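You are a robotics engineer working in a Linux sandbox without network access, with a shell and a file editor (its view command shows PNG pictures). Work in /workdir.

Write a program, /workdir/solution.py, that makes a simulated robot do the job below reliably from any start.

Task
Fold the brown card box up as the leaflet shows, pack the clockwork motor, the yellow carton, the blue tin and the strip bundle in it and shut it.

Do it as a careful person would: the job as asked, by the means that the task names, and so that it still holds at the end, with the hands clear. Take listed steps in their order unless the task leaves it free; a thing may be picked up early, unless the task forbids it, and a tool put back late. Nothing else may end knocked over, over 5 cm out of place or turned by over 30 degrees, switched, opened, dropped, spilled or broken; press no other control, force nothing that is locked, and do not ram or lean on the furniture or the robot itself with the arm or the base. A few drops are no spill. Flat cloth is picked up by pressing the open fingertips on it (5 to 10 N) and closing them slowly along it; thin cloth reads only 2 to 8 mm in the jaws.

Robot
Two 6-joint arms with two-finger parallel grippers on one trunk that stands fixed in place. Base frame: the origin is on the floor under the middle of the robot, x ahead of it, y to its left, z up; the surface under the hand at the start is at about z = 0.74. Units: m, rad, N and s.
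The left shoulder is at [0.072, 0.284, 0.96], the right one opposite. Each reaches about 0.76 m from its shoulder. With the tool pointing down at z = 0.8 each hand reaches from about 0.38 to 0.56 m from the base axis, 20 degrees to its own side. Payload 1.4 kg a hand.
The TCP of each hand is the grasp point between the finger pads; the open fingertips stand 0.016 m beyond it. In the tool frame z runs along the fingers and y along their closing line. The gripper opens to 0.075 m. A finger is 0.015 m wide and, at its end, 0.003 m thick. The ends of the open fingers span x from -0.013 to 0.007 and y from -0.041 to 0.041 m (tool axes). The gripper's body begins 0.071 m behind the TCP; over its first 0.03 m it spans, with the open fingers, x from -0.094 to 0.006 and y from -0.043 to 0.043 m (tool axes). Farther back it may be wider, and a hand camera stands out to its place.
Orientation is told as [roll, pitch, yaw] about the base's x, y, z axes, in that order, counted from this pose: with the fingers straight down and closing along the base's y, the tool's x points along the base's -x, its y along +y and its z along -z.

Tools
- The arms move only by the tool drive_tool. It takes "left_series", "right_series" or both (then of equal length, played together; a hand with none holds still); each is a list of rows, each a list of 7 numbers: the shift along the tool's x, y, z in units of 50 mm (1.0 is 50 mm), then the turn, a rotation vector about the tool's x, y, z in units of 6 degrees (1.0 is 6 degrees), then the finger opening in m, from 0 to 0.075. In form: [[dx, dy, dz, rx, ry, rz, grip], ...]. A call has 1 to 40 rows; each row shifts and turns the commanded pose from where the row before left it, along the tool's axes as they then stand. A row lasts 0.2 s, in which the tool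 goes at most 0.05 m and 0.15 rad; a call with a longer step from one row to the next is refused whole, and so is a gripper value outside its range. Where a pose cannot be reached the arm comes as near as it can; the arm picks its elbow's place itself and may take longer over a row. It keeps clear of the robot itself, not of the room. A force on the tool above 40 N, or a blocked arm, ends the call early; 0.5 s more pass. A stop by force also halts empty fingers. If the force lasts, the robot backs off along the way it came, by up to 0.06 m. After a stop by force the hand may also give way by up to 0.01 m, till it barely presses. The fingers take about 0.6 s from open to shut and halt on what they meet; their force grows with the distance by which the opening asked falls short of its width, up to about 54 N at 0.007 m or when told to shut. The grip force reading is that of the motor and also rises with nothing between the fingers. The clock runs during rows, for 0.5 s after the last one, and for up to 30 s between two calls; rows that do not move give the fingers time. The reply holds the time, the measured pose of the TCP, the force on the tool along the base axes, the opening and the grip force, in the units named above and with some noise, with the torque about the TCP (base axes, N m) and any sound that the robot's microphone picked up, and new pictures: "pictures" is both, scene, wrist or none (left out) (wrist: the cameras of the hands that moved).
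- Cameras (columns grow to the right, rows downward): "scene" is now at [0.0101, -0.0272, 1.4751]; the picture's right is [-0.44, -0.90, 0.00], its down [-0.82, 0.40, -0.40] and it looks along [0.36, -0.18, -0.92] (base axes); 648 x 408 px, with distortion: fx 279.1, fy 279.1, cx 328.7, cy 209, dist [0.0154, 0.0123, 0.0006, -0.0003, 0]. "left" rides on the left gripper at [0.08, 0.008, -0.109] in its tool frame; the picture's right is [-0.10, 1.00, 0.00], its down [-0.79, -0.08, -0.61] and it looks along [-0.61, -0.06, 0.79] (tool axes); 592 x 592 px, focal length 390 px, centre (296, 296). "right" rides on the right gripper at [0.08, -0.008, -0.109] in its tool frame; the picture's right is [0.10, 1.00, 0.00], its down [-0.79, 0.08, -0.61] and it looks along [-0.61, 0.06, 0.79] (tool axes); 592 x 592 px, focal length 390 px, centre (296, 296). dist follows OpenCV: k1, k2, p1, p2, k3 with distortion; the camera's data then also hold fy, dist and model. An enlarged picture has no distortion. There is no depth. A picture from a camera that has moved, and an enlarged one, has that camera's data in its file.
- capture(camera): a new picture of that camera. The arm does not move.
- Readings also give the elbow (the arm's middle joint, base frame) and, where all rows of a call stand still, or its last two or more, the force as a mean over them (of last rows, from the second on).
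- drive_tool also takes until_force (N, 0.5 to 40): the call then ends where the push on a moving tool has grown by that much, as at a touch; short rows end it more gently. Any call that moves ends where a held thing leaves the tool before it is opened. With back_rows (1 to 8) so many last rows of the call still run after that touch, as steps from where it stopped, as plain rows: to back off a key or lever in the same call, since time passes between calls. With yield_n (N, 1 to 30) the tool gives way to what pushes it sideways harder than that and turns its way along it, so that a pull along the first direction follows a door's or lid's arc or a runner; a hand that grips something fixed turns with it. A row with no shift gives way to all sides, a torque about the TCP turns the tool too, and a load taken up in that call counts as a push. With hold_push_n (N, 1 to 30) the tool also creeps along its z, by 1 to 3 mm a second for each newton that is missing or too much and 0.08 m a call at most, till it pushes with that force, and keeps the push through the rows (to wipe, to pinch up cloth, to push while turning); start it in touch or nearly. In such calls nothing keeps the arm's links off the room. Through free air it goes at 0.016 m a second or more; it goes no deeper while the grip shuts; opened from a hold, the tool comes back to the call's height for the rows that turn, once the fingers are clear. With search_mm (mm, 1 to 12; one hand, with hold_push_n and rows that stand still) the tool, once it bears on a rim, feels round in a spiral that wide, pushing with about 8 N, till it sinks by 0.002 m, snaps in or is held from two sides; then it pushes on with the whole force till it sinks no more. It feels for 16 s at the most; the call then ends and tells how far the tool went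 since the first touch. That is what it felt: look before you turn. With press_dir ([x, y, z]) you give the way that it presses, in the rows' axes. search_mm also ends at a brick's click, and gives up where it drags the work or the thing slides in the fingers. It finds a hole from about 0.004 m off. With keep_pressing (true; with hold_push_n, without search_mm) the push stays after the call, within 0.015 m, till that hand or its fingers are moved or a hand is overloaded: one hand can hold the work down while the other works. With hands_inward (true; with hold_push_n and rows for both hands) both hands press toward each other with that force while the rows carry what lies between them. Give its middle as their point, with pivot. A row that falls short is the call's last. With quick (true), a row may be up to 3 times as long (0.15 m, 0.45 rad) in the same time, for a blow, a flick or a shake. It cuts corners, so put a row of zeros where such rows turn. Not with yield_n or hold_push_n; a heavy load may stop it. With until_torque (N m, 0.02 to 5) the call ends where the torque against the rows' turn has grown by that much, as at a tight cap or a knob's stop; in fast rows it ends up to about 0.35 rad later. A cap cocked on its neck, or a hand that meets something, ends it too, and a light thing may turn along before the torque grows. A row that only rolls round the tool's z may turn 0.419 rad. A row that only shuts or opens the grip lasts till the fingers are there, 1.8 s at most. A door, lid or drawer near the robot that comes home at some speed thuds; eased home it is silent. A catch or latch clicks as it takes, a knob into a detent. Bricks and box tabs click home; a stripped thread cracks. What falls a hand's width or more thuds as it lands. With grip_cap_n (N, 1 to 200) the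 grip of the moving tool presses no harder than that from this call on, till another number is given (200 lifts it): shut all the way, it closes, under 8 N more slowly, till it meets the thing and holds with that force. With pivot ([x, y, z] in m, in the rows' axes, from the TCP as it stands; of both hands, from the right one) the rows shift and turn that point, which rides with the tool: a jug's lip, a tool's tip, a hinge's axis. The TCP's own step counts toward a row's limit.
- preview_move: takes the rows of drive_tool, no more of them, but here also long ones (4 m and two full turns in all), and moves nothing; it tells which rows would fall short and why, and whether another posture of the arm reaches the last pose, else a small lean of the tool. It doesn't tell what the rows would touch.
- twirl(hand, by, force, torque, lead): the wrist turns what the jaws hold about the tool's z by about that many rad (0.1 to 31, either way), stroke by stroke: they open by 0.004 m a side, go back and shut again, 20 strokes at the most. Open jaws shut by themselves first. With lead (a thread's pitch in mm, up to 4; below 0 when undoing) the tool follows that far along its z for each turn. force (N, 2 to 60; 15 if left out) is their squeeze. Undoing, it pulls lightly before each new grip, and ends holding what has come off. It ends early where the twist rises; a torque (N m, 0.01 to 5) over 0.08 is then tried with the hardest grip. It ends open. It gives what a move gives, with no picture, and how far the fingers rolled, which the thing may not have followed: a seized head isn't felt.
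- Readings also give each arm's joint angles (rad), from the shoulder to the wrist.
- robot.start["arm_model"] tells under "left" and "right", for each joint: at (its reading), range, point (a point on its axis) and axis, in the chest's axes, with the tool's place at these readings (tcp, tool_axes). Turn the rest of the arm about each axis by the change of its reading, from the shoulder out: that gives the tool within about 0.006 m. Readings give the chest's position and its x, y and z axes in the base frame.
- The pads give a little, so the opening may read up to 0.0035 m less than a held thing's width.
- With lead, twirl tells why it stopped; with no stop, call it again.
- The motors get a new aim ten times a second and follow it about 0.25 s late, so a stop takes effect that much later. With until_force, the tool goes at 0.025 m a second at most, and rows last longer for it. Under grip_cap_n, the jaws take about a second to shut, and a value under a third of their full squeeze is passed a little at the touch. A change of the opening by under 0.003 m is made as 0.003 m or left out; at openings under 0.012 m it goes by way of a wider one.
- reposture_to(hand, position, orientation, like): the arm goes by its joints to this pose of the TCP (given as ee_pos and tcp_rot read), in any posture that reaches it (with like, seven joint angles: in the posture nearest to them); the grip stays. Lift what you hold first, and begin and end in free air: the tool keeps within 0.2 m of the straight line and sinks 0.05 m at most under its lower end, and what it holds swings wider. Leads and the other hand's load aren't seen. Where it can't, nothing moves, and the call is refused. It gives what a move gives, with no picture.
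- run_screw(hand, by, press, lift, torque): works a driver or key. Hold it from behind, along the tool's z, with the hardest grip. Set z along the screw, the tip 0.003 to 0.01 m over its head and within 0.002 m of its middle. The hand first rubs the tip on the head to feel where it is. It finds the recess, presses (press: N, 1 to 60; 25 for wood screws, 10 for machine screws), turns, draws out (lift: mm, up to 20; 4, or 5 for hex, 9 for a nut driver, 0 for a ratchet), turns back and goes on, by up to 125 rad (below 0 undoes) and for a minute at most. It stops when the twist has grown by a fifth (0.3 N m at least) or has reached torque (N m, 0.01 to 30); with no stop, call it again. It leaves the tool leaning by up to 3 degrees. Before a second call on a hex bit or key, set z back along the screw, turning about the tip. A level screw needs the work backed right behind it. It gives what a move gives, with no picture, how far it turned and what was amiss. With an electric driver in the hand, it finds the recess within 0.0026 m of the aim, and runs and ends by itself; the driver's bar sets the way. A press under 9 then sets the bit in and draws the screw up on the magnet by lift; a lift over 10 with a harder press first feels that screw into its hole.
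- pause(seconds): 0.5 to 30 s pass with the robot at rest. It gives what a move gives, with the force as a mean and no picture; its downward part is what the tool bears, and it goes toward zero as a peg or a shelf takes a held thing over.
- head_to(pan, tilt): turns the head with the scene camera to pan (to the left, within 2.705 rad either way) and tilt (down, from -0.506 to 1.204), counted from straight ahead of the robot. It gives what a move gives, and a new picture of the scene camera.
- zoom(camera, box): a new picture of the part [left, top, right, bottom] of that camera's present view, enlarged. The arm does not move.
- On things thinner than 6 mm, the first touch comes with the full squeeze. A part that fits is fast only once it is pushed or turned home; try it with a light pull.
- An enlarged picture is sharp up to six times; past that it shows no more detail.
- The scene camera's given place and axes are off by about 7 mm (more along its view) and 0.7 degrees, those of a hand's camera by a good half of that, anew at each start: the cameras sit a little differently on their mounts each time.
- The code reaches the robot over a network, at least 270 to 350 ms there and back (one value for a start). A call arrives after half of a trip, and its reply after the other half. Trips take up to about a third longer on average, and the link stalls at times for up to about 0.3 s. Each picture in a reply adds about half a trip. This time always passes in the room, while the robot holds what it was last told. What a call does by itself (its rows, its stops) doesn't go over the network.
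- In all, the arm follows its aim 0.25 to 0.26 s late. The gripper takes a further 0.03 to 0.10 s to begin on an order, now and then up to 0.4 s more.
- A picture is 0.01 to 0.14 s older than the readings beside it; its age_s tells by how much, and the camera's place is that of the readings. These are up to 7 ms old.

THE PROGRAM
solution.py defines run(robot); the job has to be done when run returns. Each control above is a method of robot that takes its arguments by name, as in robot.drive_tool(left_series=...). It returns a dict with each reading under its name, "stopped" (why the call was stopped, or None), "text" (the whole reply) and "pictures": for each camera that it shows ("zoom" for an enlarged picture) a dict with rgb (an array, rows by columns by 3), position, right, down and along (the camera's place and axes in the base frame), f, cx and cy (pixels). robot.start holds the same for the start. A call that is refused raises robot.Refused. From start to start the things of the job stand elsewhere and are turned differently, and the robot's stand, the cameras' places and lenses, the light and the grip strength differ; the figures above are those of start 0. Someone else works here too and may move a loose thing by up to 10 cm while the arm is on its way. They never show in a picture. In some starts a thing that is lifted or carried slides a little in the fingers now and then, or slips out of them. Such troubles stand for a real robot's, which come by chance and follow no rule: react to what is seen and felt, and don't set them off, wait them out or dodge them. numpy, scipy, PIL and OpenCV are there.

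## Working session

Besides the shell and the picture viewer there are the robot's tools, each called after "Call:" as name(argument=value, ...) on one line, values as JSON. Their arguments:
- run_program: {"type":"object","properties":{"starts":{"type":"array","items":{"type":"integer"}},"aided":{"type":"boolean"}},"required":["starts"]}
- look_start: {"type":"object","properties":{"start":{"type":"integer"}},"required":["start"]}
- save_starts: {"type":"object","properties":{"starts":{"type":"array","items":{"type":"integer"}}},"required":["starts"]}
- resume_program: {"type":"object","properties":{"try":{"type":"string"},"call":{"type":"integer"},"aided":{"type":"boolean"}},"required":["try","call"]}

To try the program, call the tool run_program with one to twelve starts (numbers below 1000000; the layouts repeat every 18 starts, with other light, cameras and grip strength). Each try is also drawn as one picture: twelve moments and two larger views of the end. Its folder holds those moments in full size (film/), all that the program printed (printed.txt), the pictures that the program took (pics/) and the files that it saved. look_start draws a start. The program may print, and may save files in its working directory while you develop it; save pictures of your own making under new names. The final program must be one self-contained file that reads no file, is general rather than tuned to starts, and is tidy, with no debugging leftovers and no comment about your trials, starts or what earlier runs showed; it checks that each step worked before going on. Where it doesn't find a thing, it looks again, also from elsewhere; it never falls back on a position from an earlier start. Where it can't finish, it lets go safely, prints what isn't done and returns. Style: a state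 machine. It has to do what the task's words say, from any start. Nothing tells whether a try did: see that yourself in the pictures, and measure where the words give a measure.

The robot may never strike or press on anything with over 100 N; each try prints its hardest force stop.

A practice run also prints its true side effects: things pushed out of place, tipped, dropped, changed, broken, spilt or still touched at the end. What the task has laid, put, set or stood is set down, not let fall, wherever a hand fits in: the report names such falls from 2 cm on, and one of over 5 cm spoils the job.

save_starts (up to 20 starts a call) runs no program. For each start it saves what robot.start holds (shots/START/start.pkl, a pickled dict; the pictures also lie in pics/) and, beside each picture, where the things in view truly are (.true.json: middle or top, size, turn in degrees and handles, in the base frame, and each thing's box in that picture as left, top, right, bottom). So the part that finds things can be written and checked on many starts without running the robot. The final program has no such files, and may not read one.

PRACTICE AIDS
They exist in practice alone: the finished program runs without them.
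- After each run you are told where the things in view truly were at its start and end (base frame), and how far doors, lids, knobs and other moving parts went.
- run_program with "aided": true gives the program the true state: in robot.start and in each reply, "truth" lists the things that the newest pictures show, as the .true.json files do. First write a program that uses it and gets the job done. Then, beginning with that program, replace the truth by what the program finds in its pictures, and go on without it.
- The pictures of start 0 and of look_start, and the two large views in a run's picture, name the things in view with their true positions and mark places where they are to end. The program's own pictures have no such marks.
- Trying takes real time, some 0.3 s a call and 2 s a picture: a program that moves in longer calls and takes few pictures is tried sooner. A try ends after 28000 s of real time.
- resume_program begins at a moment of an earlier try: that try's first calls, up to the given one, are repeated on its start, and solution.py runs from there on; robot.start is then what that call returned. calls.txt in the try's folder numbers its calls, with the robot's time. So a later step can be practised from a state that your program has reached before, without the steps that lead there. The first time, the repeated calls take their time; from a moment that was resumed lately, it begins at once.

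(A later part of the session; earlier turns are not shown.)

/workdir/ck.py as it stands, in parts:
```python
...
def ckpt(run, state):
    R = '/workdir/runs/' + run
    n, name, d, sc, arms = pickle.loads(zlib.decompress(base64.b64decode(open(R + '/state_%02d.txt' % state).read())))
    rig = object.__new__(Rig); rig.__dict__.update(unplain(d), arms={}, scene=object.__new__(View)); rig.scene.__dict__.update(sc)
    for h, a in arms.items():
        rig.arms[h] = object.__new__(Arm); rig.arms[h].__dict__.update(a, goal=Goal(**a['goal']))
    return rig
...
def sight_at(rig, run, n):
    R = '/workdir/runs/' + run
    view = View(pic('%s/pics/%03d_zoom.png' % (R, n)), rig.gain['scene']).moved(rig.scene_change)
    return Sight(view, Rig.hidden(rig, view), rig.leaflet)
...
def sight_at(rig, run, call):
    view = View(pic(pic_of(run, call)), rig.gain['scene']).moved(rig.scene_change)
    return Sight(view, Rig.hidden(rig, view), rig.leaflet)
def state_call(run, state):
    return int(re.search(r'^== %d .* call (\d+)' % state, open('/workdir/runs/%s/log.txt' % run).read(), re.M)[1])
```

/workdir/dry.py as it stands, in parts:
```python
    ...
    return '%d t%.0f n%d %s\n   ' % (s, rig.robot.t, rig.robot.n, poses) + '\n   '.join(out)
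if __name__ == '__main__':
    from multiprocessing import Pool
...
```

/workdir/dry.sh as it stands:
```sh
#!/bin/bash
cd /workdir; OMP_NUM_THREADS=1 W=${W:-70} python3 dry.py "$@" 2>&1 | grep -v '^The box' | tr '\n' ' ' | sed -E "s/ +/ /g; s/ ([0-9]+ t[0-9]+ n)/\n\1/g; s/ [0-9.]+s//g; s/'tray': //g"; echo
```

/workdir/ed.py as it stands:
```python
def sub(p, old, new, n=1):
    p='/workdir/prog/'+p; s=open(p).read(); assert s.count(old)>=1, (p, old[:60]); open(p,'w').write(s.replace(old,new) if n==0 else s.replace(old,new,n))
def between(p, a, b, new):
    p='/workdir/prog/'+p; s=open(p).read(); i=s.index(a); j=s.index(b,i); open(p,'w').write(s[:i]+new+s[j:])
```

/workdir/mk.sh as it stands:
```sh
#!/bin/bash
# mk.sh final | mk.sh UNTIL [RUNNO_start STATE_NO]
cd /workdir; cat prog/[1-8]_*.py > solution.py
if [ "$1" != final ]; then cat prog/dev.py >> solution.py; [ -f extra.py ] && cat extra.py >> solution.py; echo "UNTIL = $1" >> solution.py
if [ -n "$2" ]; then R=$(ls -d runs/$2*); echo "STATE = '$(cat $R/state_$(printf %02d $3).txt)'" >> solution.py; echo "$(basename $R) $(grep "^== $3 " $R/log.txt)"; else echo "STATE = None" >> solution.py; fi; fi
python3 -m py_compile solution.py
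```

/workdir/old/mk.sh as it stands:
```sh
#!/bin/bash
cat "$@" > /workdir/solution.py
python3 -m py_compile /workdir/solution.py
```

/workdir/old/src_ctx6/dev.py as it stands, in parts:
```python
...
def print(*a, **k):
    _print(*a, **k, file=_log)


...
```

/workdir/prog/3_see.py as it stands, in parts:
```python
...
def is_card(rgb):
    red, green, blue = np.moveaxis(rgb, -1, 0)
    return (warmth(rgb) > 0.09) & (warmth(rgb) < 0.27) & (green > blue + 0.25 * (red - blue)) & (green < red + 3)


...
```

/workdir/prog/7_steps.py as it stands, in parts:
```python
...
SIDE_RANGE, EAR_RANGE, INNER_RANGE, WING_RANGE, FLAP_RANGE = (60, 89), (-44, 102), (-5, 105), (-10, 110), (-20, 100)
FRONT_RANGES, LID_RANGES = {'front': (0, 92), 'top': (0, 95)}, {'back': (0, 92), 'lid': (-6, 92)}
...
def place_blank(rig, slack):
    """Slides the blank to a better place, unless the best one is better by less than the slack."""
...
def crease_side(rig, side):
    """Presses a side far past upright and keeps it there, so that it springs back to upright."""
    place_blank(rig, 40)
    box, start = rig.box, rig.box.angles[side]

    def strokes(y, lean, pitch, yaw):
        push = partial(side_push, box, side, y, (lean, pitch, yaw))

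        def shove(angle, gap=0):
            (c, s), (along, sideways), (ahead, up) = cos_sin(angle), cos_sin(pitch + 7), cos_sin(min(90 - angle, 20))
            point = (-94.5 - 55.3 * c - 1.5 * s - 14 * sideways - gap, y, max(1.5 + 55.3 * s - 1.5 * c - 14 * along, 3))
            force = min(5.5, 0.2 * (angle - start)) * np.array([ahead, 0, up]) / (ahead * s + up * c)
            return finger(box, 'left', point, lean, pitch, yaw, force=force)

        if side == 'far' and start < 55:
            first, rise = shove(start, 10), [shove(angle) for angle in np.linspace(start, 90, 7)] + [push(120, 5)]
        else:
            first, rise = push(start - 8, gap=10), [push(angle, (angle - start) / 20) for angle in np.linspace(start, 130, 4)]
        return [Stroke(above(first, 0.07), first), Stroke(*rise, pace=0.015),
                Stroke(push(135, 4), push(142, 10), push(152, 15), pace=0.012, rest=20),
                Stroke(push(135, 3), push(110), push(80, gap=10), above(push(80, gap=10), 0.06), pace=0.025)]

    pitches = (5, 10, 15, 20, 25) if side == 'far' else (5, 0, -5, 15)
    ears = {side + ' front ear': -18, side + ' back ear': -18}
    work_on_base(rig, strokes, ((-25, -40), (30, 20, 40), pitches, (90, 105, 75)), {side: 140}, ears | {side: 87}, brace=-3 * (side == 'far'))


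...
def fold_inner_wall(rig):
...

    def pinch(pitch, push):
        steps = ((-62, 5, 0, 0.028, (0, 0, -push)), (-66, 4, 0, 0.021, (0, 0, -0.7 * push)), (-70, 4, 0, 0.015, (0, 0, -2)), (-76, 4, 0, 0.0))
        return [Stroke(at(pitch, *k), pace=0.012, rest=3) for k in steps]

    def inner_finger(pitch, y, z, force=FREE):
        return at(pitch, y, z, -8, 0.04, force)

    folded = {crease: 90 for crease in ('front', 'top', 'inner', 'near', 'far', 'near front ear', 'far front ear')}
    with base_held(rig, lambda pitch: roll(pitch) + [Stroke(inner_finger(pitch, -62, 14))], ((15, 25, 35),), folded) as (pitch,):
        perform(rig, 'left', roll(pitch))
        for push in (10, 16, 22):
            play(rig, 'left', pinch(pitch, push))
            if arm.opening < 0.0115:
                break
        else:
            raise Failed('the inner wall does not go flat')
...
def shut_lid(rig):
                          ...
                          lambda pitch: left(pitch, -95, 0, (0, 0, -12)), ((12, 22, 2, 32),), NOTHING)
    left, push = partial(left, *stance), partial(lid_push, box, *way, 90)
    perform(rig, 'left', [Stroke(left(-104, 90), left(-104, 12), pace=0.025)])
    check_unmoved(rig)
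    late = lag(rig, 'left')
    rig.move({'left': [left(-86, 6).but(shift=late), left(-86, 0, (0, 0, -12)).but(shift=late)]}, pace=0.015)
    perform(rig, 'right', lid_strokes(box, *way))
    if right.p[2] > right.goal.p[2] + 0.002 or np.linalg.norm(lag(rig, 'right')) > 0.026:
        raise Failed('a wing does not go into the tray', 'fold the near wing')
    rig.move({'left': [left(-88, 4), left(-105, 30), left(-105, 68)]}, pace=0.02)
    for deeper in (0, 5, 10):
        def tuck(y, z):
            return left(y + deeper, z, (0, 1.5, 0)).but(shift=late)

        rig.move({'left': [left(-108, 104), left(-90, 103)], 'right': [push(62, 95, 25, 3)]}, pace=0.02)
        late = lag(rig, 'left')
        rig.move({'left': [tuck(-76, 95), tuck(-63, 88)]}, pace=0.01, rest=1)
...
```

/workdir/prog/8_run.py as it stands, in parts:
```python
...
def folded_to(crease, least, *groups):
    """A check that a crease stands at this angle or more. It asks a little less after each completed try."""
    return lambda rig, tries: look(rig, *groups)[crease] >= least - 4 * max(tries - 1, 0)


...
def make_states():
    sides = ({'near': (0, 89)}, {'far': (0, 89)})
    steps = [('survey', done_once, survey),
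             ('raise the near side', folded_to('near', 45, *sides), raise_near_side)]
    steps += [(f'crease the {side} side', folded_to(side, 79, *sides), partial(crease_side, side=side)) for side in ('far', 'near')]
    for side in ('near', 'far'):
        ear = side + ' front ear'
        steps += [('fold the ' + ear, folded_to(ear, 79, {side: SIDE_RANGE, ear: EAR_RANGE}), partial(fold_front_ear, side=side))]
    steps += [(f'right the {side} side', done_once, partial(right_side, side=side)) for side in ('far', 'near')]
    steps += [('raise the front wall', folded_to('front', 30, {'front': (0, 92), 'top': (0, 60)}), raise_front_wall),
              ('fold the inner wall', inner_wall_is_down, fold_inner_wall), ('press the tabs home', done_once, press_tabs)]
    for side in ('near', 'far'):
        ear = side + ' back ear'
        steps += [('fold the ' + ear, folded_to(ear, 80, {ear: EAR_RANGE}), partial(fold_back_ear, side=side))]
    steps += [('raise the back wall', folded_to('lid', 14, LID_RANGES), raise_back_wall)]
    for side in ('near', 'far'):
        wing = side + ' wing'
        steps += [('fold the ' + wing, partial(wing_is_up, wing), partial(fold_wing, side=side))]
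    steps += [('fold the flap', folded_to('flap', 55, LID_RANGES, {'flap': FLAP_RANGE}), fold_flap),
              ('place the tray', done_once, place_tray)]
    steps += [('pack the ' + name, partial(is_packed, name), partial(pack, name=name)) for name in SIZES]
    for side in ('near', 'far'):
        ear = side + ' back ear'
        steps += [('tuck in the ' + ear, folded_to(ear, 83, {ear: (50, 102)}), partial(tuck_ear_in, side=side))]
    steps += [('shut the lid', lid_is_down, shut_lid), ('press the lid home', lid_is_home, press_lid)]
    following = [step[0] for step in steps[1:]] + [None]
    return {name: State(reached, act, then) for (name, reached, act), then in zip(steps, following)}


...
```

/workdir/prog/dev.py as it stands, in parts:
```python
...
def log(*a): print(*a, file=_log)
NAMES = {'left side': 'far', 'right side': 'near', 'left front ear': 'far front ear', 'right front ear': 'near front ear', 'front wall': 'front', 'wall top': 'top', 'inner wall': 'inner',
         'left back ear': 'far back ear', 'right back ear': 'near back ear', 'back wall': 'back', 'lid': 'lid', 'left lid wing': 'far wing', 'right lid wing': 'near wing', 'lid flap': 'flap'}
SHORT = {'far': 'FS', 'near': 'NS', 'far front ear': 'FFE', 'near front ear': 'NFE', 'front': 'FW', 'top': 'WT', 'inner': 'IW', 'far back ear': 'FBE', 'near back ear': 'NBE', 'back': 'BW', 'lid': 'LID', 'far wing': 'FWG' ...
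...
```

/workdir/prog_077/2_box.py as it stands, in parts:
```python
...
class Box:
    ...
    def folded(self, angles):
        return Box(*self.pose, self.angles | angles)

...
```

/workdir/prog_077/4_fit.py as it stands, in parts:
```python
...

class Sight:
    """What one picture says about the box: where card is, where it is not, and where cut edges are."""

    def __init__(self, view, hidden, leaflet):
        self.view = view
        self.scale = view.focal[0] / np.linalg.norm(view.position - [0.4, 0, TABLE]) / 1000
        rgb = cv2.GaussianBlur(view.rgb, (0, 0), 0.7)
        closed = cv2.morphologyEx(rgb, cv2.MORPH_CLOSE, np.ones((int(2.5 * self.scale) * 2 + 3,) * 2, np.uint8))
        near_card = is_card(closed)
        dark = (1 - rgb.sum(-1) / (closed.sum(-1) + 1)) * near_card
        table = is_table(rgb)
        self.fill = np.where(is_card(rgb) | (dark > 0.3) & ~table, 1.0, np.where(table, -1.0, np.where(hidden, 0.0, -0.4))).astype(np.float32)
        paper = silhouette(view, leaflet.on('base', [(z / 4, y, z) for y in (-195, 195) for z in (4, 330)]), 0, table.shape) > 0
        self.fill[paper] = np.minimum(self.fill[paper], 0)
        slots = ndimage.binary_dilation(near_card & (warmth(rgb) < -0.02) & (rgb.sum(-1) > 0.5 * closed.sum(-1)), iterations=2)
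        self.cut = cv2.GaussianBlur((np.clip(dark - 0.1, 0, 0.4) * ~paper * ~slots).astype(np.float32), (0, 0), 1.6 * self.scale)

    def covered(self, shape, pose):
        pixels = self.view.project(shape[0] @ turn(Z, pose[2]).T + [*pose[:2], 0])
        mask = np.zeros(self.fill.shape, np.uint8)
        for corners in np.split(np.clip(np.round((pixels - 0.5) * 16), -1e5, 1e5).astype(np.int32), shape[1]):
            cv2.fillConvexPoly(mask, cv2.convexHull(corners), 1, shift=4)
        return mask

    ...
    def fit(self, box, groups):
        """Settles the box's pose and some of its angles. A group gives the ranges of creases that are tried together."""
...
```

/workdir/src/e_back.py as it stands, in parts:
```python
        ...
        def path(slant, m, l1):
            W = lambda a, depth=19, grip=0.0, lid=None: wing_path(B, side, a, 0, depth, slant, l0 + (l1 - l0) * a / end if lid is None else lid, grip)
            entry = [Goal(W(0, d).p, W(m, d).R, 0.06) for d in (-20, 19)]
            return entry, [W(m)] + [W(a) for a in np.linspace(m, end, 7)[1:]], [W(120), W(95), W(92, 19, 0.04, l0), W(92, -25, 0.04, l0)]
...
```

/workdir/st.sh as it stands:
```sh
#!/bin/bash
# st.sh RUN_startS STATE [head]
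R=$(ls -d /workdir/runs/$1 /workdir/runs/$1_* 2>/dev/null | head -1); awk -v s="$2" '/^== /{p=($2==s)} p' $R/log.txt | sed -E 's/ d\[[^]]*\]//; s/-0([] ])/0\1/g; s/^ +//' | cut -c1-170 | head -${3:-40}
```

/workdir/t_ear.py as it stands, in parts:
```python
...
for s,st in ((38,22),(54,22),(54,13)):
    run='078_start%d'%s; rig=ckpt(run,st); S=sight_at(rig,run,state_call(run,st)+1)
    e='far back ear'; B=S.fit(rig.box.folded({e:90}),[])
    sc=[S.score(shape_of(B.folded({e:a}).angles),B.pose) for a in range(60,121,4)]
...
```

View /tmp/a.png

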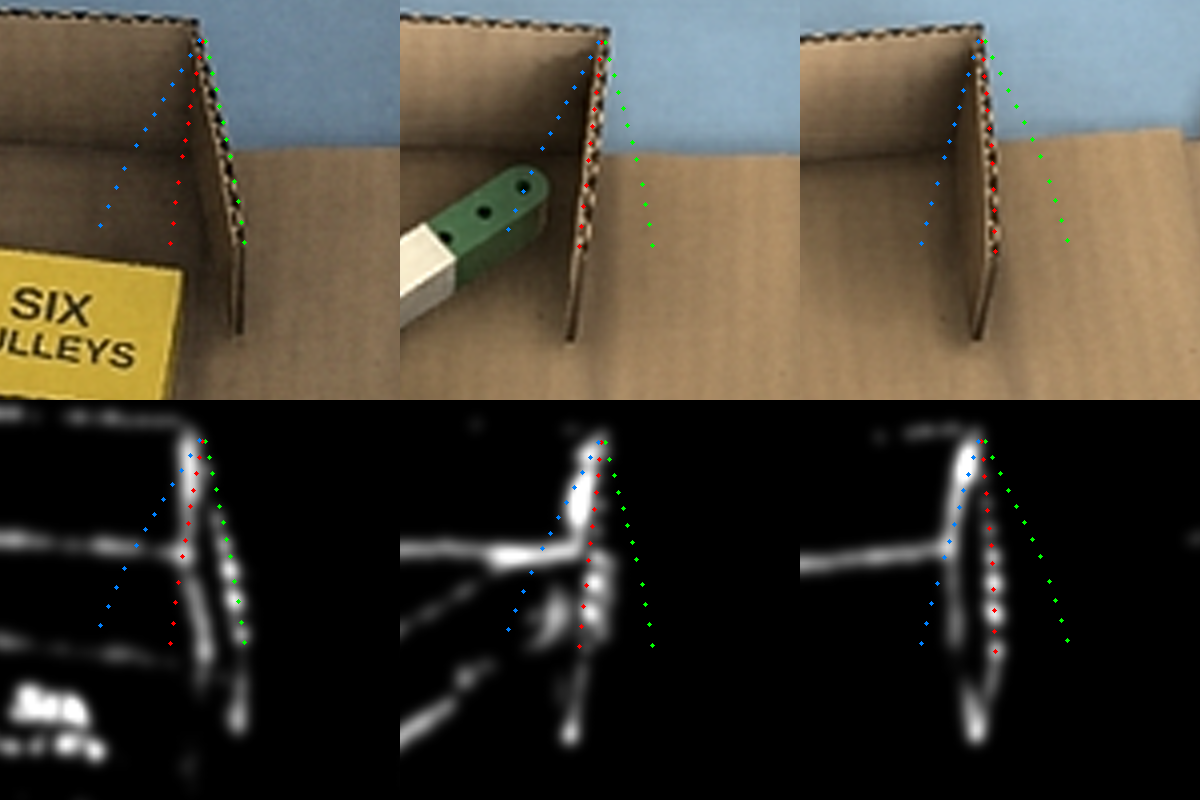

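```bash
cd /workdir && cat > t_cut.py <<'E'
from ck import *
import multiprocessing as mp
SHORT = {'far': 'FS', 'near': 'NS', 'far front ear': 'FFE', 'near front ear': 'NFE', 'front': 'FW', 'top': 'WT', 'inner': 'IW', 'far back ear': 'FBE', 'near back ear': 'NBE', 'back': 'BW', 'lid': 'LID', 'far wing': 'FWG', 'near wing': 'NWG', 'flap': 'FL'}
sides=({'near':(0,89)},{'far':(0,89)})
G={2:sides,3:sides,4:sides,5:[{'near':SIDE_RANGE,'near front ear':EAR_RANGE}],6:[{'far':SIDE_RANGE,'far front ear':EAR_RANGE}],9:[{'front':(0,92),'top':(0,60)}],11:[{'near back ear':EAR_RANGE}],12:[{'near back ear':EAR_RANGE},{'far back ear':EAR_RANGE}],13:[{'far back ear':EAR_RANGE}],
 14:[LID_RANGES],15:[LID_RANGES,{'near wing':WING_RANGE}],16:[LID_RANGES,{'far wing':WING_RANGE}],17:[LID_RANGES,{'flap':FLAP_RANGE}],22:[{'near back ear':(50,102)},{'far back ear':(50,102)}]}
def newcut(S,kind):
    rgb=S.view.rgb; k=S.scale
    blur=cv2.GaussianBlur(rgb,(0,0),0.7)
    closed = cv2.morphologyEx(blur, cv2.MORPH_CLOSE, np.ones((int(2.5 * k) * 2 + 3,) * 2, np.uint8))
    g=np.log(cv2.GaussianBlur(rgb.sum(-1),(0,0),0.6*k)+30)
    gx,gy=np.gradient(g*k)
    a,b,c=(cv2.GaussianBlur(v,(0,0),1.5*k) for v in (gx*gx,gx*gy,gy*gy))
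    lam=np.sqrt(np.maximum((a+c)/2-np.sqrt(((a-c)/2)**2+b*b),0))
    near=cv2.dilate(is_card(blur).astype(np.uint8),np.ones((int(2*k)*2+3,)*2,np.uint8))
    base=np.median(lam[is_card(blur)])
    v=np.clip((lam-1.5*base)*kind,0,0.3)*near
    return cv2.GaussianBlur(v.astype(np.float32),(0,0),0.8*k)
def job(a):
    s,st=a; run='078_start%d'%s
    if not os.path.exists('runs/%s/state_%02d.txt'%(run,st)): return []
    rig=ckpt(run,st); S=sight_at(rig,run,state_call(run,st)+1)
    txt=open('runs/%s/log.txt'%run).read(); i=txt.index('== %d '%st); txt=txt[:txt.index('\n',txt.index('  look',i))]
    old=S.cut; out=[]; names=[n for g in G[st] for n in g]; res=[]
    B=rig.box.folded({n:float(np.clip(rig.box.angles[n],*g[n])) for g in G[st] for n in g})
    for cut in (old,newcut(S,4)):
        S.cut=cut; res.append(S.fit(B,G[st]).angles)
    for n in names:
        t=re.findall(r'\|[^\n]*? %s(-?\d+)'%SHORT[n],txt)
        if t and n!='back': out.append((st,SHORT[n],s,int(t[-1]),[round(r[n]-int(t[-1])) for r in res]))
    return out
if __name__=='__main__':
    R=sum(mp.Pool(2).map(job,[(s,st) for st in G for s in (38,40,42,43,46,47,51,54,57,62,67,70)]),[])
    for key in sorted({r[:2] for r in R}):
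        print(key,*[' '.join(str(r[4][k]) for r in R if r[:2]==key) for k in range(2)],sep=' | ')
E
time python3 t_cut.py
```

```text
(2, 'FS') | -8 -8 -8 -9 -10 -4 -10 -10 -10 -5 -10 -6 | -8 -8 -8 -9 -9 -4 -10 -10 -10 -5 -10 -6
(2, 'NS') | 0 0 0 0 -1 0 0 0 -1 1 1 1 | 0 0 0 -1 -1 0 0 0 -1 1 1 1
(3, 'FS') | 4 3 2 2 3 2 2 2 2 1 2 1 | 3 2 2 2 3 0 2 1 2 0 2 1
(3, 'NS') | 0 0 0 0 0 0 2 1 0 1 2 0 | 0 -1 0 0 0 0 2 1 0 2 2 0
(4, 'FS') | 4 2 2 2 3 2 2 4 2 3 4 2 | 4 2 2 2 3 2 2 4 2 3 4 2
(4, 'NS') | -1 -1 -24 -2 0 -24 -1 0 -23 4 0 0 | 0 -2 -24 -2 0 -24 -1 0 -23 0 0 2
(5, 'NFE') | -2 0 -2 -2 2 -1 0 0 0 | -2 0 -2 -2 2 0 1 0 0
(5, 'NS') | -2 0 -2 -1 0 0 6 -1 -2 | -2 -2 -2 -1 -1 0 0 0 0
(6, 'FFE') | 0 0 -2 0 2 0 0 0 0 | 0 1 -2 0 2 0 0 2 0
(6, 'FS') | 5 2 4 4 2 4 4 4 2 | 4 2 4 2 2 4 4 4 3
(9, 'FW') | -4 0 -6 0 2 2 4 | -4 0 -6 -1 2 2 4
(9, 'WT') | 8 1 11 2 -2 -3 -4 | 8 1 11 4 -2 -2 -4
(11, 'NBE') | 0 2 -7 -2 0 0 1 | -1 2 -7 -2 0 1 2
(12, 'FBE') | 0 1 -1 1 0 1 0 | 1 0 0 1 0 2 0
(12, 'NBE') | 2 -1 5 1 0 1 0 | 0 -1 2 0 -1 2 0
(13, 'FBE') | 7 7 8 9 1 1 6 | 2 0 4 1 0 1 0
(14, 'LID') | -2 -13 -1 3 -2 0 0 | -2 -13 -1 3 -2 0 0
(15, 'LID') | -1 -14 6 -8 -2 -10 0 | -2 -14 10 -8 -2 -10 0
(15, 'NWG') | -1 -2 2 -2 0 -3 -2 | -2 -2 2 -3 0 -4 -2
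(16, 'FWG') | 6 6 0 4 4 7 5 | 4 4 0 2 2 6 2
(16, 'LID') | -13 -15 -6 -8 -8 -12 -13 | -13 -15 -6 -8 -8 -12 -13
(17, 'FL') | 0 4 1 0 1 0 6 | 0 4 2 -1 0 1 6
(17, 'LID') | 4 -1 6 8 -2 -3 -11 | 4 -5 6 8 -2 -3 -11
(22, 'FBE') | 18 0 8 1 8 1 -1 | 3 0 2 0 0 2 -2
(22, 'NBE') | -1 0 2 0 -1 0 -1 | -1 0 2 0 0 0 0
real	1m12.659s
user	2m17.292s
sys	0m1.149s
```

```bash
cd /workdir && python3 - <<'E'
from ed import *
between('4_fit.py', "        slots = ndimage.binary_dilation", "    def covered(", '''        self.cut = cv2.GaussianBlur(fluting(view.rgb, is_card(rgb), self.scale) * ~paper, (0, 0), 0.8 * self.scale)

''')
sub('4_fit.py', '''        near_card = is_card(closed)
        dark = (1 - rgb.sum(-1) / (closed.sum(-1) + 1)) * near_card
''', '''        dark = (1 - rgb.sum(-1) / (closed.sum(-1) + 1)) * is_card(closed)
''')
sub('4_fit.py', '''class Sight:''', '''def fluting(rgb, card, scale):
    """How strongly the brightness ripples in all directions near card: it does on a cut edge, but not on a crease or a shadow."""
    down, right = np.gradient(scale * np.log(cv2.GaussianBlur(rgb.sum(-1), (0, 0), 0.6 * scale) + 30))
    a, b, c = (cv2.GaussianBlur(product, (0, 0), 1.5 * scale) for product in (down * down, down * right, right * right))
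    ripple = np.sqrt(np.maximum((a + c) / 2 - np.hypot((a - c) / 2, b), 0))
    near = cv2.dilate(card.astype(np.uint8), np.ones((int(2 * scale) * 2 + 3,) * 2, np.uint8))
    grain = np.median(ripple[card]) if card.any() else 0
    return (np.clip(4 * ripple - 6 * grain, 0, 0.3) * near).astype(np.float32)


class Sight:''')
sub('8_run.py', '''    steps += [(f'crease the {side} side', folded_to(side, 79, *sides), partial(crease_side, side=side)) for side in ('far', 'near')]
''', '''    for side in ('far', 'near'):
        ears = [{f'{side} {end} ear': EAR_RANGE} for end in ('front', 'back')]
        steps += [(f'crease the {side} side', folded_to(side, 79, *ears, *sides), partial(crease_side, side=side))]
''')
E
./mk.sh 99 078_start38 22; sed -i "s/^STATE = \(.*\)$/STATE = \1\n_load = load\nload = lambda r, t: (_load(r, t)[0], 'tuck in the near back ear')/" solution.py; tail -2 solution.py | cut -c1-100
```

```text
078_start38 == 22 shut the lid call 467 t1062
_load = load
load = lambda r, t: (_load(r, t)[0], 'tuck in the near back ear')
```

Call:
resume_program(try="078_start38", call=467, aided=true)

```text
start 38: the program ran to its end; ended at 1174 s after 42 calls; force stops 0; side effects: none; picture: runs/083_start38/film.png
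truly, at the start (base frame, m): brown card box middle [0.449, -0.075, 0.741], turned -172.0 degrees; brown card box inside top [0.449, -0.077, 0.743], turned -172.0 degrees; yellow carton middle [0.69, 0.099, 0.751], turned -100.0 degrees; blue tin middle [0.521, 0.272, 0.751], turned 71.0 degrees; strip bundle middle [0.493, -0.555, 0.748], turned -41.0 degrees; brown card box right front ear middle [0.316, 0.015, 0.741], turned to -0.0 degrees (shut 90.0, open 0.0); brown card box right back ear middle [0.346, -0.198, 0.741], turned to 0.0 degrees (shut 90.0, open 0.0); brown card box right lid wing middle [0.372, -0.305, 0.741], turned to 0.0 degrees (shut 90.0, open 0.0); brown card box inner wall middle [0.425, 0.094, 0.741], turned to -0.0 degrees (shut 90.0, open 0.0); brown card box wall top middle [0.43, 0.064, 0.741], turned to -0.0 degrees (shut 90.0, open 0.0); brown card box right side middle [0.331, -0.092, 0.741], turned to 0.0 degrees (shut 90.0, open 0.0); brown card box front wall middle [0.434, 0.033, 0.741], turned to -0.0 degrees (shut 90.0, open 0.0); brown card box back wall middle [0.465, -0.183, 0.741], turned to -0.0 degrees (shut 90.0, open 0.0); brown card box lid middle [0.479, -0.286, 0.741], turned to 0.0 degrees (shut 90.0, open 0.0); brown card box lid flap middle [0.493, -0.385, 0.741], turned to 0.0 degrees (shut 90.0, open 0.0); brown card box left front ear middle [0.552, 0.048, 0.741], turned to -0.0 degrees (shut 90.0, open 0.0)
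truly, at the end (base frame, m): brown card box middle [0.45, 0.038, 0.741], turned 171.0 degrees; clockwork motor middle [0.407, 0.005, 0.754], turned 172.0 degrees; brown card box inside top [0.45, 0.036, 0.743], turned 171.0 degrees; yellow carton middle [0.467, 0.004, 0.754], turned -97.0 degrees; blue tin middle [0.485, 0.06, 0.754], turned -117.0 degrees; strip bundle middle [0.416, 0.067, 0.751], turned -48.0 degrees; brown card box wall top middle [0.462, 0.116, 0.797], turned to 84.7 degrees (shut 90.0, open 0.0); brown card box front wall middle [0.462, 0.119, 0.769], turned to 89.5 degrees (shut 90.0, open 0.0); brown card box inner wall middle [0.461, 0.112, 0.77], turned to 94.6 degrees (shut 90.0, open 0.0); brown card box lid flap middle [0.461, 0.107, 0.767], turned to 85.4 degrees (shut 90.0, open 0.0); brown card box right side middle [0.359, 0.052, 0.769], turned to 89.7 degrees (shut 90.0, open 0.0); brown card box right lid wing middle [0.364, 0.047, 0.772], turned to 91.7 degrees (shut 90.0, open 0.0); brown card box lid middle [0.449, 0.031, 0.793], turned to 94.5 degrees (shut 90.0, open 0.0); brown card box right back ear middle [0.377, -0.03, 0.769], turned to 89.5 degrees (shut 90.0, open 0.0); brown card box left lid wing middle [0.535, 0.021, 0.772], turned to 92.7 degrees (shut 90.0, open 0.0); brown card box left side middle [0.541, 0.024, 0.769], turned to 89.7 degrees (shut 90.0, open 0.0)
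truly, parts that move: brown card box right front ear turns from 90 (shut) to 0 (open) degrees: -0 at the start, -0 to 89.6 on the way, 89.6 at the end; brown card box right back ear turns from 90 (shut) to 0 (open) degrees: 0 at the start, 0 to 90.2 on the way, 89.5 at the end; brown card box right lid wing turns from 90 (shut) to 0 (open) degrees: 0 at the start, 0 to 91.7 on the way, 91.7 at the end; brown card box inner wall turns from 90 (shut) to 0 (open) degrees: -0 at the start, -0 to 94.6 on the way, 94.6 at the end; brown card box wall top turns from 90 (shut) to 0 (open) degrees: -0 at the start, -0 to 84.7 on the way, 84.7 at the end; brown card box right side turns from 90 (shut) to 0 (open) degrees: 0 at the start, 0 to 89.7 on the way, 89.7 at the end; brown card box front wall turns from 90 (shut) to 0 (open) degrees: -0 at the start, -0 to 89.5 on the way, 89.5 at the end; brown card box back wall turns from 90 (shut) to 0 (open) degrees: -0 at the start, -0 to 90.5 on the way, 87.8 at the end
The box is folded, packed and shut.
```

```bash
cd /workdir && sed -E 's/-0([] ])/0\1/g; s/^ +//' runs/083_start38/log.txt | grep -vE '^(s |~ )' | cut -c1-120; (./dry.sh > /tmp/dry.txt 2>&1 &) 
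```

```text
== 22 tuck in the near back ear call 467 t0
look 468 [451.  32. 170.] NBE88 m0 | 0 -1 1 NBE88
== 23 tuck in the far back ear call 468 t0
look 469 [451.  32. 170.] FBE79 m0 | 0 -1 1 
choose tuck_ear_in [15, 0, 90] 23 0.1s
. 471 r[-59 119 40]e[-2 -1 5]F[0 0 -2] | 0 -1 1 
. 472 r[-47 75 40]e[-4 -5 5]F[0 -1 -1] | 0 -1 1 FBE105
. 473 r[-49 109 111]e[1 1 -4]F[0 0 1] | 0 -1 1 FBE95
look 476 [451.  32. 170.] FBE97 m0 | 0 -1 1 
== 24 shut the lid call 476 t1086
look 477 [451.  32. 170.] BW12 LID6 m0 | 0 -1 1 LID11
choose make_room [12, 0] 33 0.1s
choose arrange [12, 0] 33 0.1s
choose arrange [12] 34 0.0s
. 479 l[-6 -106 15]e[-1 -2 2]F[0 1 -1] | 0 -1 1 
. 481 l[-4 -86 1]e[0 -2 0]F[-1 1 -12] | 0 -1 1 
. 483 r[-6 321 9]e[-2 1 0]F[0 0 0] | 0 -1 1 
. 485 r[1 81 52]e[1 -4 4]F[0 -4 0] | 1 -5 1 BW86 LID18
. 486 r[2 154 91]e[2 0 -1]F[0 0 0] | 1 -5 1 BW45
. 487 r[4 8 94]e[4 9 -10]F[0 -2 -1] | 1 -5 1 NBE90 BW90 LID62
. 488 l[-4 -104 65]e[1 1 -4]F[0 -1 1] | 1 -5 1 
. 489 l[-4 -89 102]e[1 1 -2]F[0 -1 1] r[4 8 94]e[4 9 -10]F[0 -2 -1] | 1 -5 1 
. 490 l[-7 -66 94]e[-1 -2 5]F[0 3 -1] | 1 -5 1 FL106
. 491 l[-8 -67 80]e[-2 -2 3]F[0 2 -1] r[4 4 86]e[4 11 -5]F[0 -3 -4] | 1 -5 1 LID70 FL112
. 492 l[-7 -74 69]e[-1 -2 0]F[0 2 0] r[4 1 75]e[4 12 -3]F[-1 -3 -5] | 1 -5 1 LID78 FL103
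. 493 l[-4 -120 98]e[1 0 -3]F[0 0 1] r[4 -2 59]e[4 11 -8]F[0 -2 -3] | 1 -5 1 LID91 FL89
. 494 l[-2 -171 128]e[3 -1 -3]F[0 0 1] r[3 -2 58]e[3 12 -3]F[-1 -2 -7] | 1 -5 1 
. 495 r[0 -10 146]e[0 3 -4]F[0 0 1] | 1 -5 1 BW88
look 500 [452.  37. 171.] BW90 LID92 m0 | 0 -1 0 LID91
== 25 press the lid home call 500 t1145
look 501 [452.  37. 171.] BW90 LID92 m0 | 0 -1 0 LID91
choose press_lid [30, 0, 90] 84 0.0s
. 503 r[0 -40 96]e[0 -1 3]F[0 0 -1] | 0 -1 0 
. 504 r[2 -35 58]e[2 5 -2]F[0 -1 -7] | 0 -1 0 LID94 FL85
. 505 r[0 -37 147]e[0 2 -2]F[0 0 0] | 0 -1 0 
look 509 [452.  37. 171.] BW90 LID92 m0 | 0 0 0 LID94
== end
```

```bash
cd /workdir; python3 - <<'E'
import glob,re,numpy as np
from collections import defaultdict
D=defaultdict(list); E=defaultdict(list)
for f in sorted(glob.glob('runs/078_*/log.txt')):
    st=0; prev=''
    for l in open(f):
        if l.startswith('== '): st=l.split()[1]
        if l.startswith('  ft'):
            v=np.array(eval(l[l.index('['):])); D[(int(st),l.split()[1])].append('%s:%.0f'%(f.split('start')[1][:2],np.linalg.norm(v)))
        m=re.match(r' +seen (\w+) (\w+) (-?\d+) (-?\d+) \d+ s([\d.]+) err (-?\d+) (-?\d+) (-?\d+)',l)
        if m: E[(m[1],m[2],abs(int(m[3]))<90 and abs(int(m[4]))<80)].append((np.hypot(int(m[6]),int(m[7])),abs(int(m[8]))))
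for k in sorted(D): print(k,' '.join(D[k]))
for k in sorted(E): a=np.array(E[k]); print(k,len(a),np.percentile(a[:,0],[50,90,100]).round(),np.percentile(a[:,1],[50,90,100]).round())
E
cat /tmp/dry.txt | tail -5 | cut -c1-150; cat dry.sh
```

```text
(4, 'left') 42:33 47:31 47:30
(10, 'left') 40:29 43:29 46:29 54:30 67:30
('hand', 'bundle', False) 9 [4. 6. 7.] [1. 2. 3.]
('hand', 'carton', False) 7 [2. 4. 4.] [0. 1. 2.]
('hand', 'motor', False) 8 [3. 6. 6.] [0. 1. 1.]
('hand', 'tin', False) 7 [3. 5. 5.] [63. 88. 89.]
('head', 'bundle', False) 32 [ 7. 19. 24.] [ 2.  8. 74.]
('head', 'bundle', True) 8 [ 3.  8. 11.] [2. 5. 8.]
('head', 'carton', False) 27 [ 4. 10. 15.] [ 4. 16. 27.]
('head', 'carton', True) 8 [3. 4. 4.] [0. 0. 1.]
('head', 'motor', False) 29 [ 3. 15. 20.] [ 1.  6. 29.]
('head', 'motor', True) 8 [3. 6. 8.] [0. 0. 0.]
('head', 'tin', False) 30 [ 4. 16. 18.] [30. 77. 88.]
('head', 'tin', True) 8 [5. 7. 8.] [53. 63. 66.]
13 t8 n5 {} 1:!FAIL raise the near side scene 1:!EXC Traceback (most recent call last):
14 t8 n5 {} 1:!FAIL raise the near side scene 1:!EXC Traceback (most recent call last):
15 t8 n5 {} 1:!FAIL raise the near side scene 1:!EXC Traceback (most recent call last):
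16 t8 n5 {} 1:!FAIL raise the near side scene 1:!EXC Traceback (most recent call last):
17 t9 n5 {} 1:!FAIL raise the near side scene 1:!EXC Traceback (most recent call last): 
#!/bin/bash
cd /workdir; OMP_NUM_THREADS=1 W=${W:-70} python3 dry.py "$@" 2>&1 | grep -v '^The box' | tr '\n' ' ' | sed -E "s/ +/ /g; s/ ([0-9]+ t[0-9]+ n)/\n\1/g; s/ [0-9.]+s//g; s/'tray': //g"; echo
```

```bash
cd /workdir && cat dry.py | cut -c1-220; grep -l 'FAIL fold the inner' runs/078*/log.txt; for s in 67 40 43 46 70 54 38; do ./st.sh 078_start$s 9 60 | grep -E 'l\[.* r\[|FAIL|heard' | head -4 | cut -c1-130; done
```

```text
"""kinematic dry run of the whole program on saved layouts: dry.py LAYOUT..."""
import os, sys, pickle, json, numpy as np
SRC = open('/workdir/solution.py').read()
def one(s):
    os.makedirs(f'/tmp/dry{s}', exist_ok=True); os.chdir(f'/tmp/dry{s}'); G = {}; exec(SRC, G); Box = G['Box']; log = G['log']
    st = pickle.load(open(f'/workdir/shots/{s}/start.pkl', 'rb')); T = {}
    for cam in ('left', 'right', 'scene'):
        d = json.load(open(f'/workdir/shots/{s}/pics/000_{cam}.true.json')); T |= {t['name']: t for t in (d if isinstance(d, list) else d.get('things', d.get('truth', [])))}
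    class Robot:
        start = st; n = 0; t = 0; truth = []
        class Refused(Exception): pass
        def __getattr__(self, name):
            def f(**k):
                self.n += 1; self.t += 0.9 + 0.2 * max([len(v) for kk, v in k.items() if 'series' in kk] or [0])
                r = {'stopped': None, 'text': '', 't': 0, 'pictures': {}}
                for h, a in rig.arms.items():
                    p, R = G['fk'](h, G['ik'](h, np.maximum(a.goal.p - 1e-4 + [0, 0, 0.0004 * min(a.goal.force[2], 0) * (a.goal.force[2] > -8)], [-9, -9, 0.741]) + a.bias, a.goal.R)[0] - a.offset + a.sag)[:2]
                    r[h + '_ee_pos'] = p - 0.016 * R[:, 2]; r[h + '_tcp_rot'] = G['Rot'].from_matrix(R @ G['DOWN']).as_euler('xyz'); r[h + '_opening'] = max(a.goal.grip, 0.008); r[h + '_joint angles'] = [0] * 7
                rig.clicks += 1
                return r
            return f
    rig = G['Rig'](Robot()); b = T['brown card box']
    rig.leaflet = G['find_leaflet'](rig.scene, rig.hidden(rig.scene))
    if s == 11: rig.leaflet = Box(0.66, -0.08, 0)
    rig.box = Box(*b['centre'][:2], b['yaw'] % 360)
    dflt = {'clockwork motor': (.6, -.5, 0), 'blue tin': (.55, .25, 0), 'strip bundle': (.4, -.45, 0)}
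    rig.things = {n: Box(*T[n]['centre'][:2], T[n]['yaw']) if n in T else Box(*dflt[n]) for n in G['SIZES']}
    G['look'] = lambda rig, *g: rig.box.angles; G['log'] = log; G['check_unmoved'] = lambda rig: None
    G['find_thing'] = lambda rig, n: rig.things[n]; G['Rig'].hand_view = lambda *a: None; G['Arm'].true_view = lambda *a: None
    G['measure_thing'] = lambda v, n, p, b: (rig.things[n], 1.0); G['save'] = lambda *a: None
    pp = G['plan_packing']; sd = G['set_down']; cur = []
    def plan(rig, hand, name, thing): r = pp(rig, hand, name, thing); cur[:] = name, G['PLACE'][0]; return r
    def set_down(*a): sd(*a); rig.things[cur[0]] = cur[1]
    G['plan_packing'] = plan; G['set_down'] = set_down
    P = G['Rig'].plan
    def checked(self, tracks, pace, spin):
        rows = P(self, tracks, pace, spin); worst = {}
        n = len(next(iter(rows.values())))
        for k in range(0, n, 2):
            at = {h: rows[h][k] if h in rows else self.arms[h].goal for h in G['HANDS']}; C = {}
            for h, g in at.items():
                q = self.arms[h].joints_for(g); C[h] = G['capsules'](h, q, g.grip)
                if h not in rows: continue
                lies = G['capsules'](h, G['ik'](h, g.p, g.R)[0], g.grip); m, r = G['beads'](lies[2:])
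                lim = np.minimum(q - G['Q_LOW'], G['Q_HIGH'] - q)
                for key, v in (('J%d' % (lim.argmin() + 1), 0.15 * lim.min()), ('reach', 0.15 * G['ik'](h, g.p, g.R)[1] + 0.001), ('body', G['body_clearance'](C[h]) + 0.004), ('leaf', (G['leaflet_distance'](self, m) - r)
                    worst[h[0] + key] = min(worst.get(h[0] + key, 1), v)
            worst['gap'] = min(worst.get('gap', 1), G['clearance'](C['left'], C['right']) - 0.003)
        bad = {k: round(v * 1000) for k, v in worst.items() if v < 0}
        if bad: log('  !!', bad, 'call', self.robot.n + 1)
        return rows
    G['Rig'].plan = checked
    for h in G['HANDS']: G['park'](rig, h)
    try: G['work'](rig, 'raise the near side')
    except Exception:
        import traceback; log('  !EXC', traceback.format_exc()[-700:])
    out = []; state = ''; poses = {}
    for l in open('log.txt'):
        if l.startswith('=='): state = l.split()[1]
        elif '!' in l[:4] and ('make_room' not in l or '[0.' in l): out.append(state + ':' + ' '.join(l.split()).replace("'", '').replace('choose ', '')[:int(os.environ.get('W', 110))])
        elif 'make_room' in l and '[0.' in l: out.append(state + 'T' + l.split('make_room')[1].strip())
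    return '%d t%.0f n%d %s\n   ' % (s, rig.robot.t, rig.robot.n, poses) + '\n   '.join(out)
if __name__ == '__main__':
    from multiprocessing import Pool
    with Pool(2) as p:
        for r in p.imap(one, [int(a) for a in sys.argv[1:]] or range(18)): print(r)
runs/078_start54/log.txt
. 255 l[-10 -91 18]e[-6 2 2]F[1 -17 0]o41.3 r[-10 43 5]e[5 2 -1]F[0 11 -15] | 0 -1 0 WT81
# heard: click, click
. 256 l[-9 -92 9]e[-4 1 -7]F[2 -18 -12]o40.8 r[-10 43 5]e[5 2 -1]F[0 11 -15] | 0 -1 0 IW99
. 257 l[-2 -81 103]e[2 1 -1]F[0 0 0]o39.7 r[-10 43 5]e[5 2 -2]F[-1 0 -17] | 0 -1 0 
. 230 l[-6 -92 15]e[-1 0 -1]F[0 -17 1]o41.8 r[-15 59 8]e[0 3 3]F[0 11 -15] | -1 -2 0 WT80
# heard: click, click
. 231 l[-5 -92 8]e[0 0 -8]F[1 -18 -13]o41.7 r[-15 58 8]e[0 3 3]F[0 11 -15] | -1 -2 0 
. 232 l[-4 -82 100]e[1 0 -4]F[0 0 1]o40.5 r[-15 58 9]e[0 2 3]F[0 0 -19] | -1 -2 0 IW99
. 235 l[-7 -94 15]e[-3 -1 -1]F[0 -17 0]o41.2 r[-16 63 8]e[-1 8 3]F[0 10 -16] | 2 -4 -1 WT72
. 236 l[-7 -95 8]e[-2 -2 -8]F[2 -18 -13]o40.9 r[-17 64 8]e[-2 8 3]F[0 10 -16] | 2 -5 -1 WT78 IW102
. 237 l[-6 -82 100]e[-1 -1 -4]F[0 0 1]o39.7 r[-16 63 8]e[-1 7 2]F[0 -1 -18] | 2 -5 -1 
. 219 l[-4 -93 11]e[1 0 -5]F[1 -17 2]o41.9 r[-13 61 4]e[2 6 -2]F[0 11 -14] | 0 -3 0 WT77
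. 220 l[-3 -92 6]e[1 0 -10]F[1 -18 -12]o41.6 r[-13 62 4]e[2 6 -2]F[0 10 -14] | 0 -3 0 WT80 IW100
# heard: click, click
. 221 l[-2 -84 96]e[3 -3 -8]F[0 0 2]o40.3 r[-13 60 4]e[2 5 -1]F[0 -1 -17] | 0 -3 0 
. 251 l[-7 -92 15]e[-2 1 -1]F[0 -17 1]o41.4 r[-11 46 4]e[4 5 -2]F[0 10 -15] | 0 -2 1 WT81
# heard: click, click
. 252 l[-6 -92 9]e[-1 0 -8]F[2 -18 -11]o41.2 r[-11 47 4]e[4 5 -2]F[0 10 -15] | 0 -2 1 
. 253 l[-2 -82 100]e[3 0 -4]F[0 0 2]o40.0 r[-11 46 4]e[4 5 -2]F[-1 -1 -18] | 0 -2 1 IW98
. 634 l[-7 -100 10]e[0 0 0]F[0 0 0]o40.3 r[-19 52 7]e[0 0 0]F[0 0 0] | -2 -8 -3 WT76 IW103
!FAIL fold the inner wall a move was cut short: stopped in row 13 (right hand): the force on the tool passed its limit at 40 N (th
. 635 l[-3 -106 11]e[4 -6 1]F[-1 1 -1]o60.7 r[-18 56 5]e[1 4 -3]F[0 -1 1] | -1 -11 -3 
. 655 l[-8 -112 14]e[-3 -19 -2]F[1 -15 0]o41.4 r[-15 53 6]e[0 12 -1]F[-1 8 -17] | 0 -22 -1 WT79
. 216 l[-6 -91 13]e[-1 2 -3]F[1 -17 1]o40.9 r[-13 61 4]e[2 5 -1]F[0 10 -14] | 1 -1 0 WT72 IW108
. 217 l[-5 -91 7]e[0 2 -9]F[1 -17 -12]o40.6 r[-13 61 4]e[2 5 -1]F[0 10 -14] | 1 -1 -1 WT81 IW99
# heard: click, click
. 218 l[-2 -85 95]e[3 -3 -9]F[0 0 3]o39.8 r[-15 60 5]e[0 5 0]F[0 -1 -18] | 1 -1 -1 
```

```bash
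cd /workdir && sed -i "s/G\['save'\] = lambda \*a: None/G['save'] = G['note_things'] = G['Rig'].wide_view = lambda *a: None/" dry.py && ./mk.sh 99 && time ./dry.sh > /tmp/dry.txt 2>&1; sed -E 's/ [0-9]+T\[[^]]*\] -?[0-9]+//g' /tmp/dry.txt | cut -c1-420
```

```text
0 t1014 n385 {}
1 t1015 n380 {}
2 t1013 n380 {}
3 t1023 n382 {}
4 t974 n363 {}
5 t994 n373 {}
6 t987 n373 {}
7 t986 n371 {}
8 t984 n373 {}
9 t990 n373 {}
10 t1004 n373 {}
11 t981 n371 {}
12 t984 n371 {}
13 t1022 n386 {} 5:!arrange:lleaf@1 [38, 20, 50] -16 5:!! {lleaf: -9} call 100 5:!! {lleaf: -5} call 101
14 t1019 n380 {}
15 t979 n363 {}
16 t1048 n397 {} 9:!! {lbody: -1} call 183
17 t984 n372 {} 
real	4m17.655s
user	8m27.607s
sys	0m0.872s
```

```bash
cd /workdir && python3 - <<'E'
from ed import *
sub('7_steps.py', "place_blank(rig, 40)", "place_blank(rig, 25)")
E
./mk.sh 99
```

```text
(no output)
```

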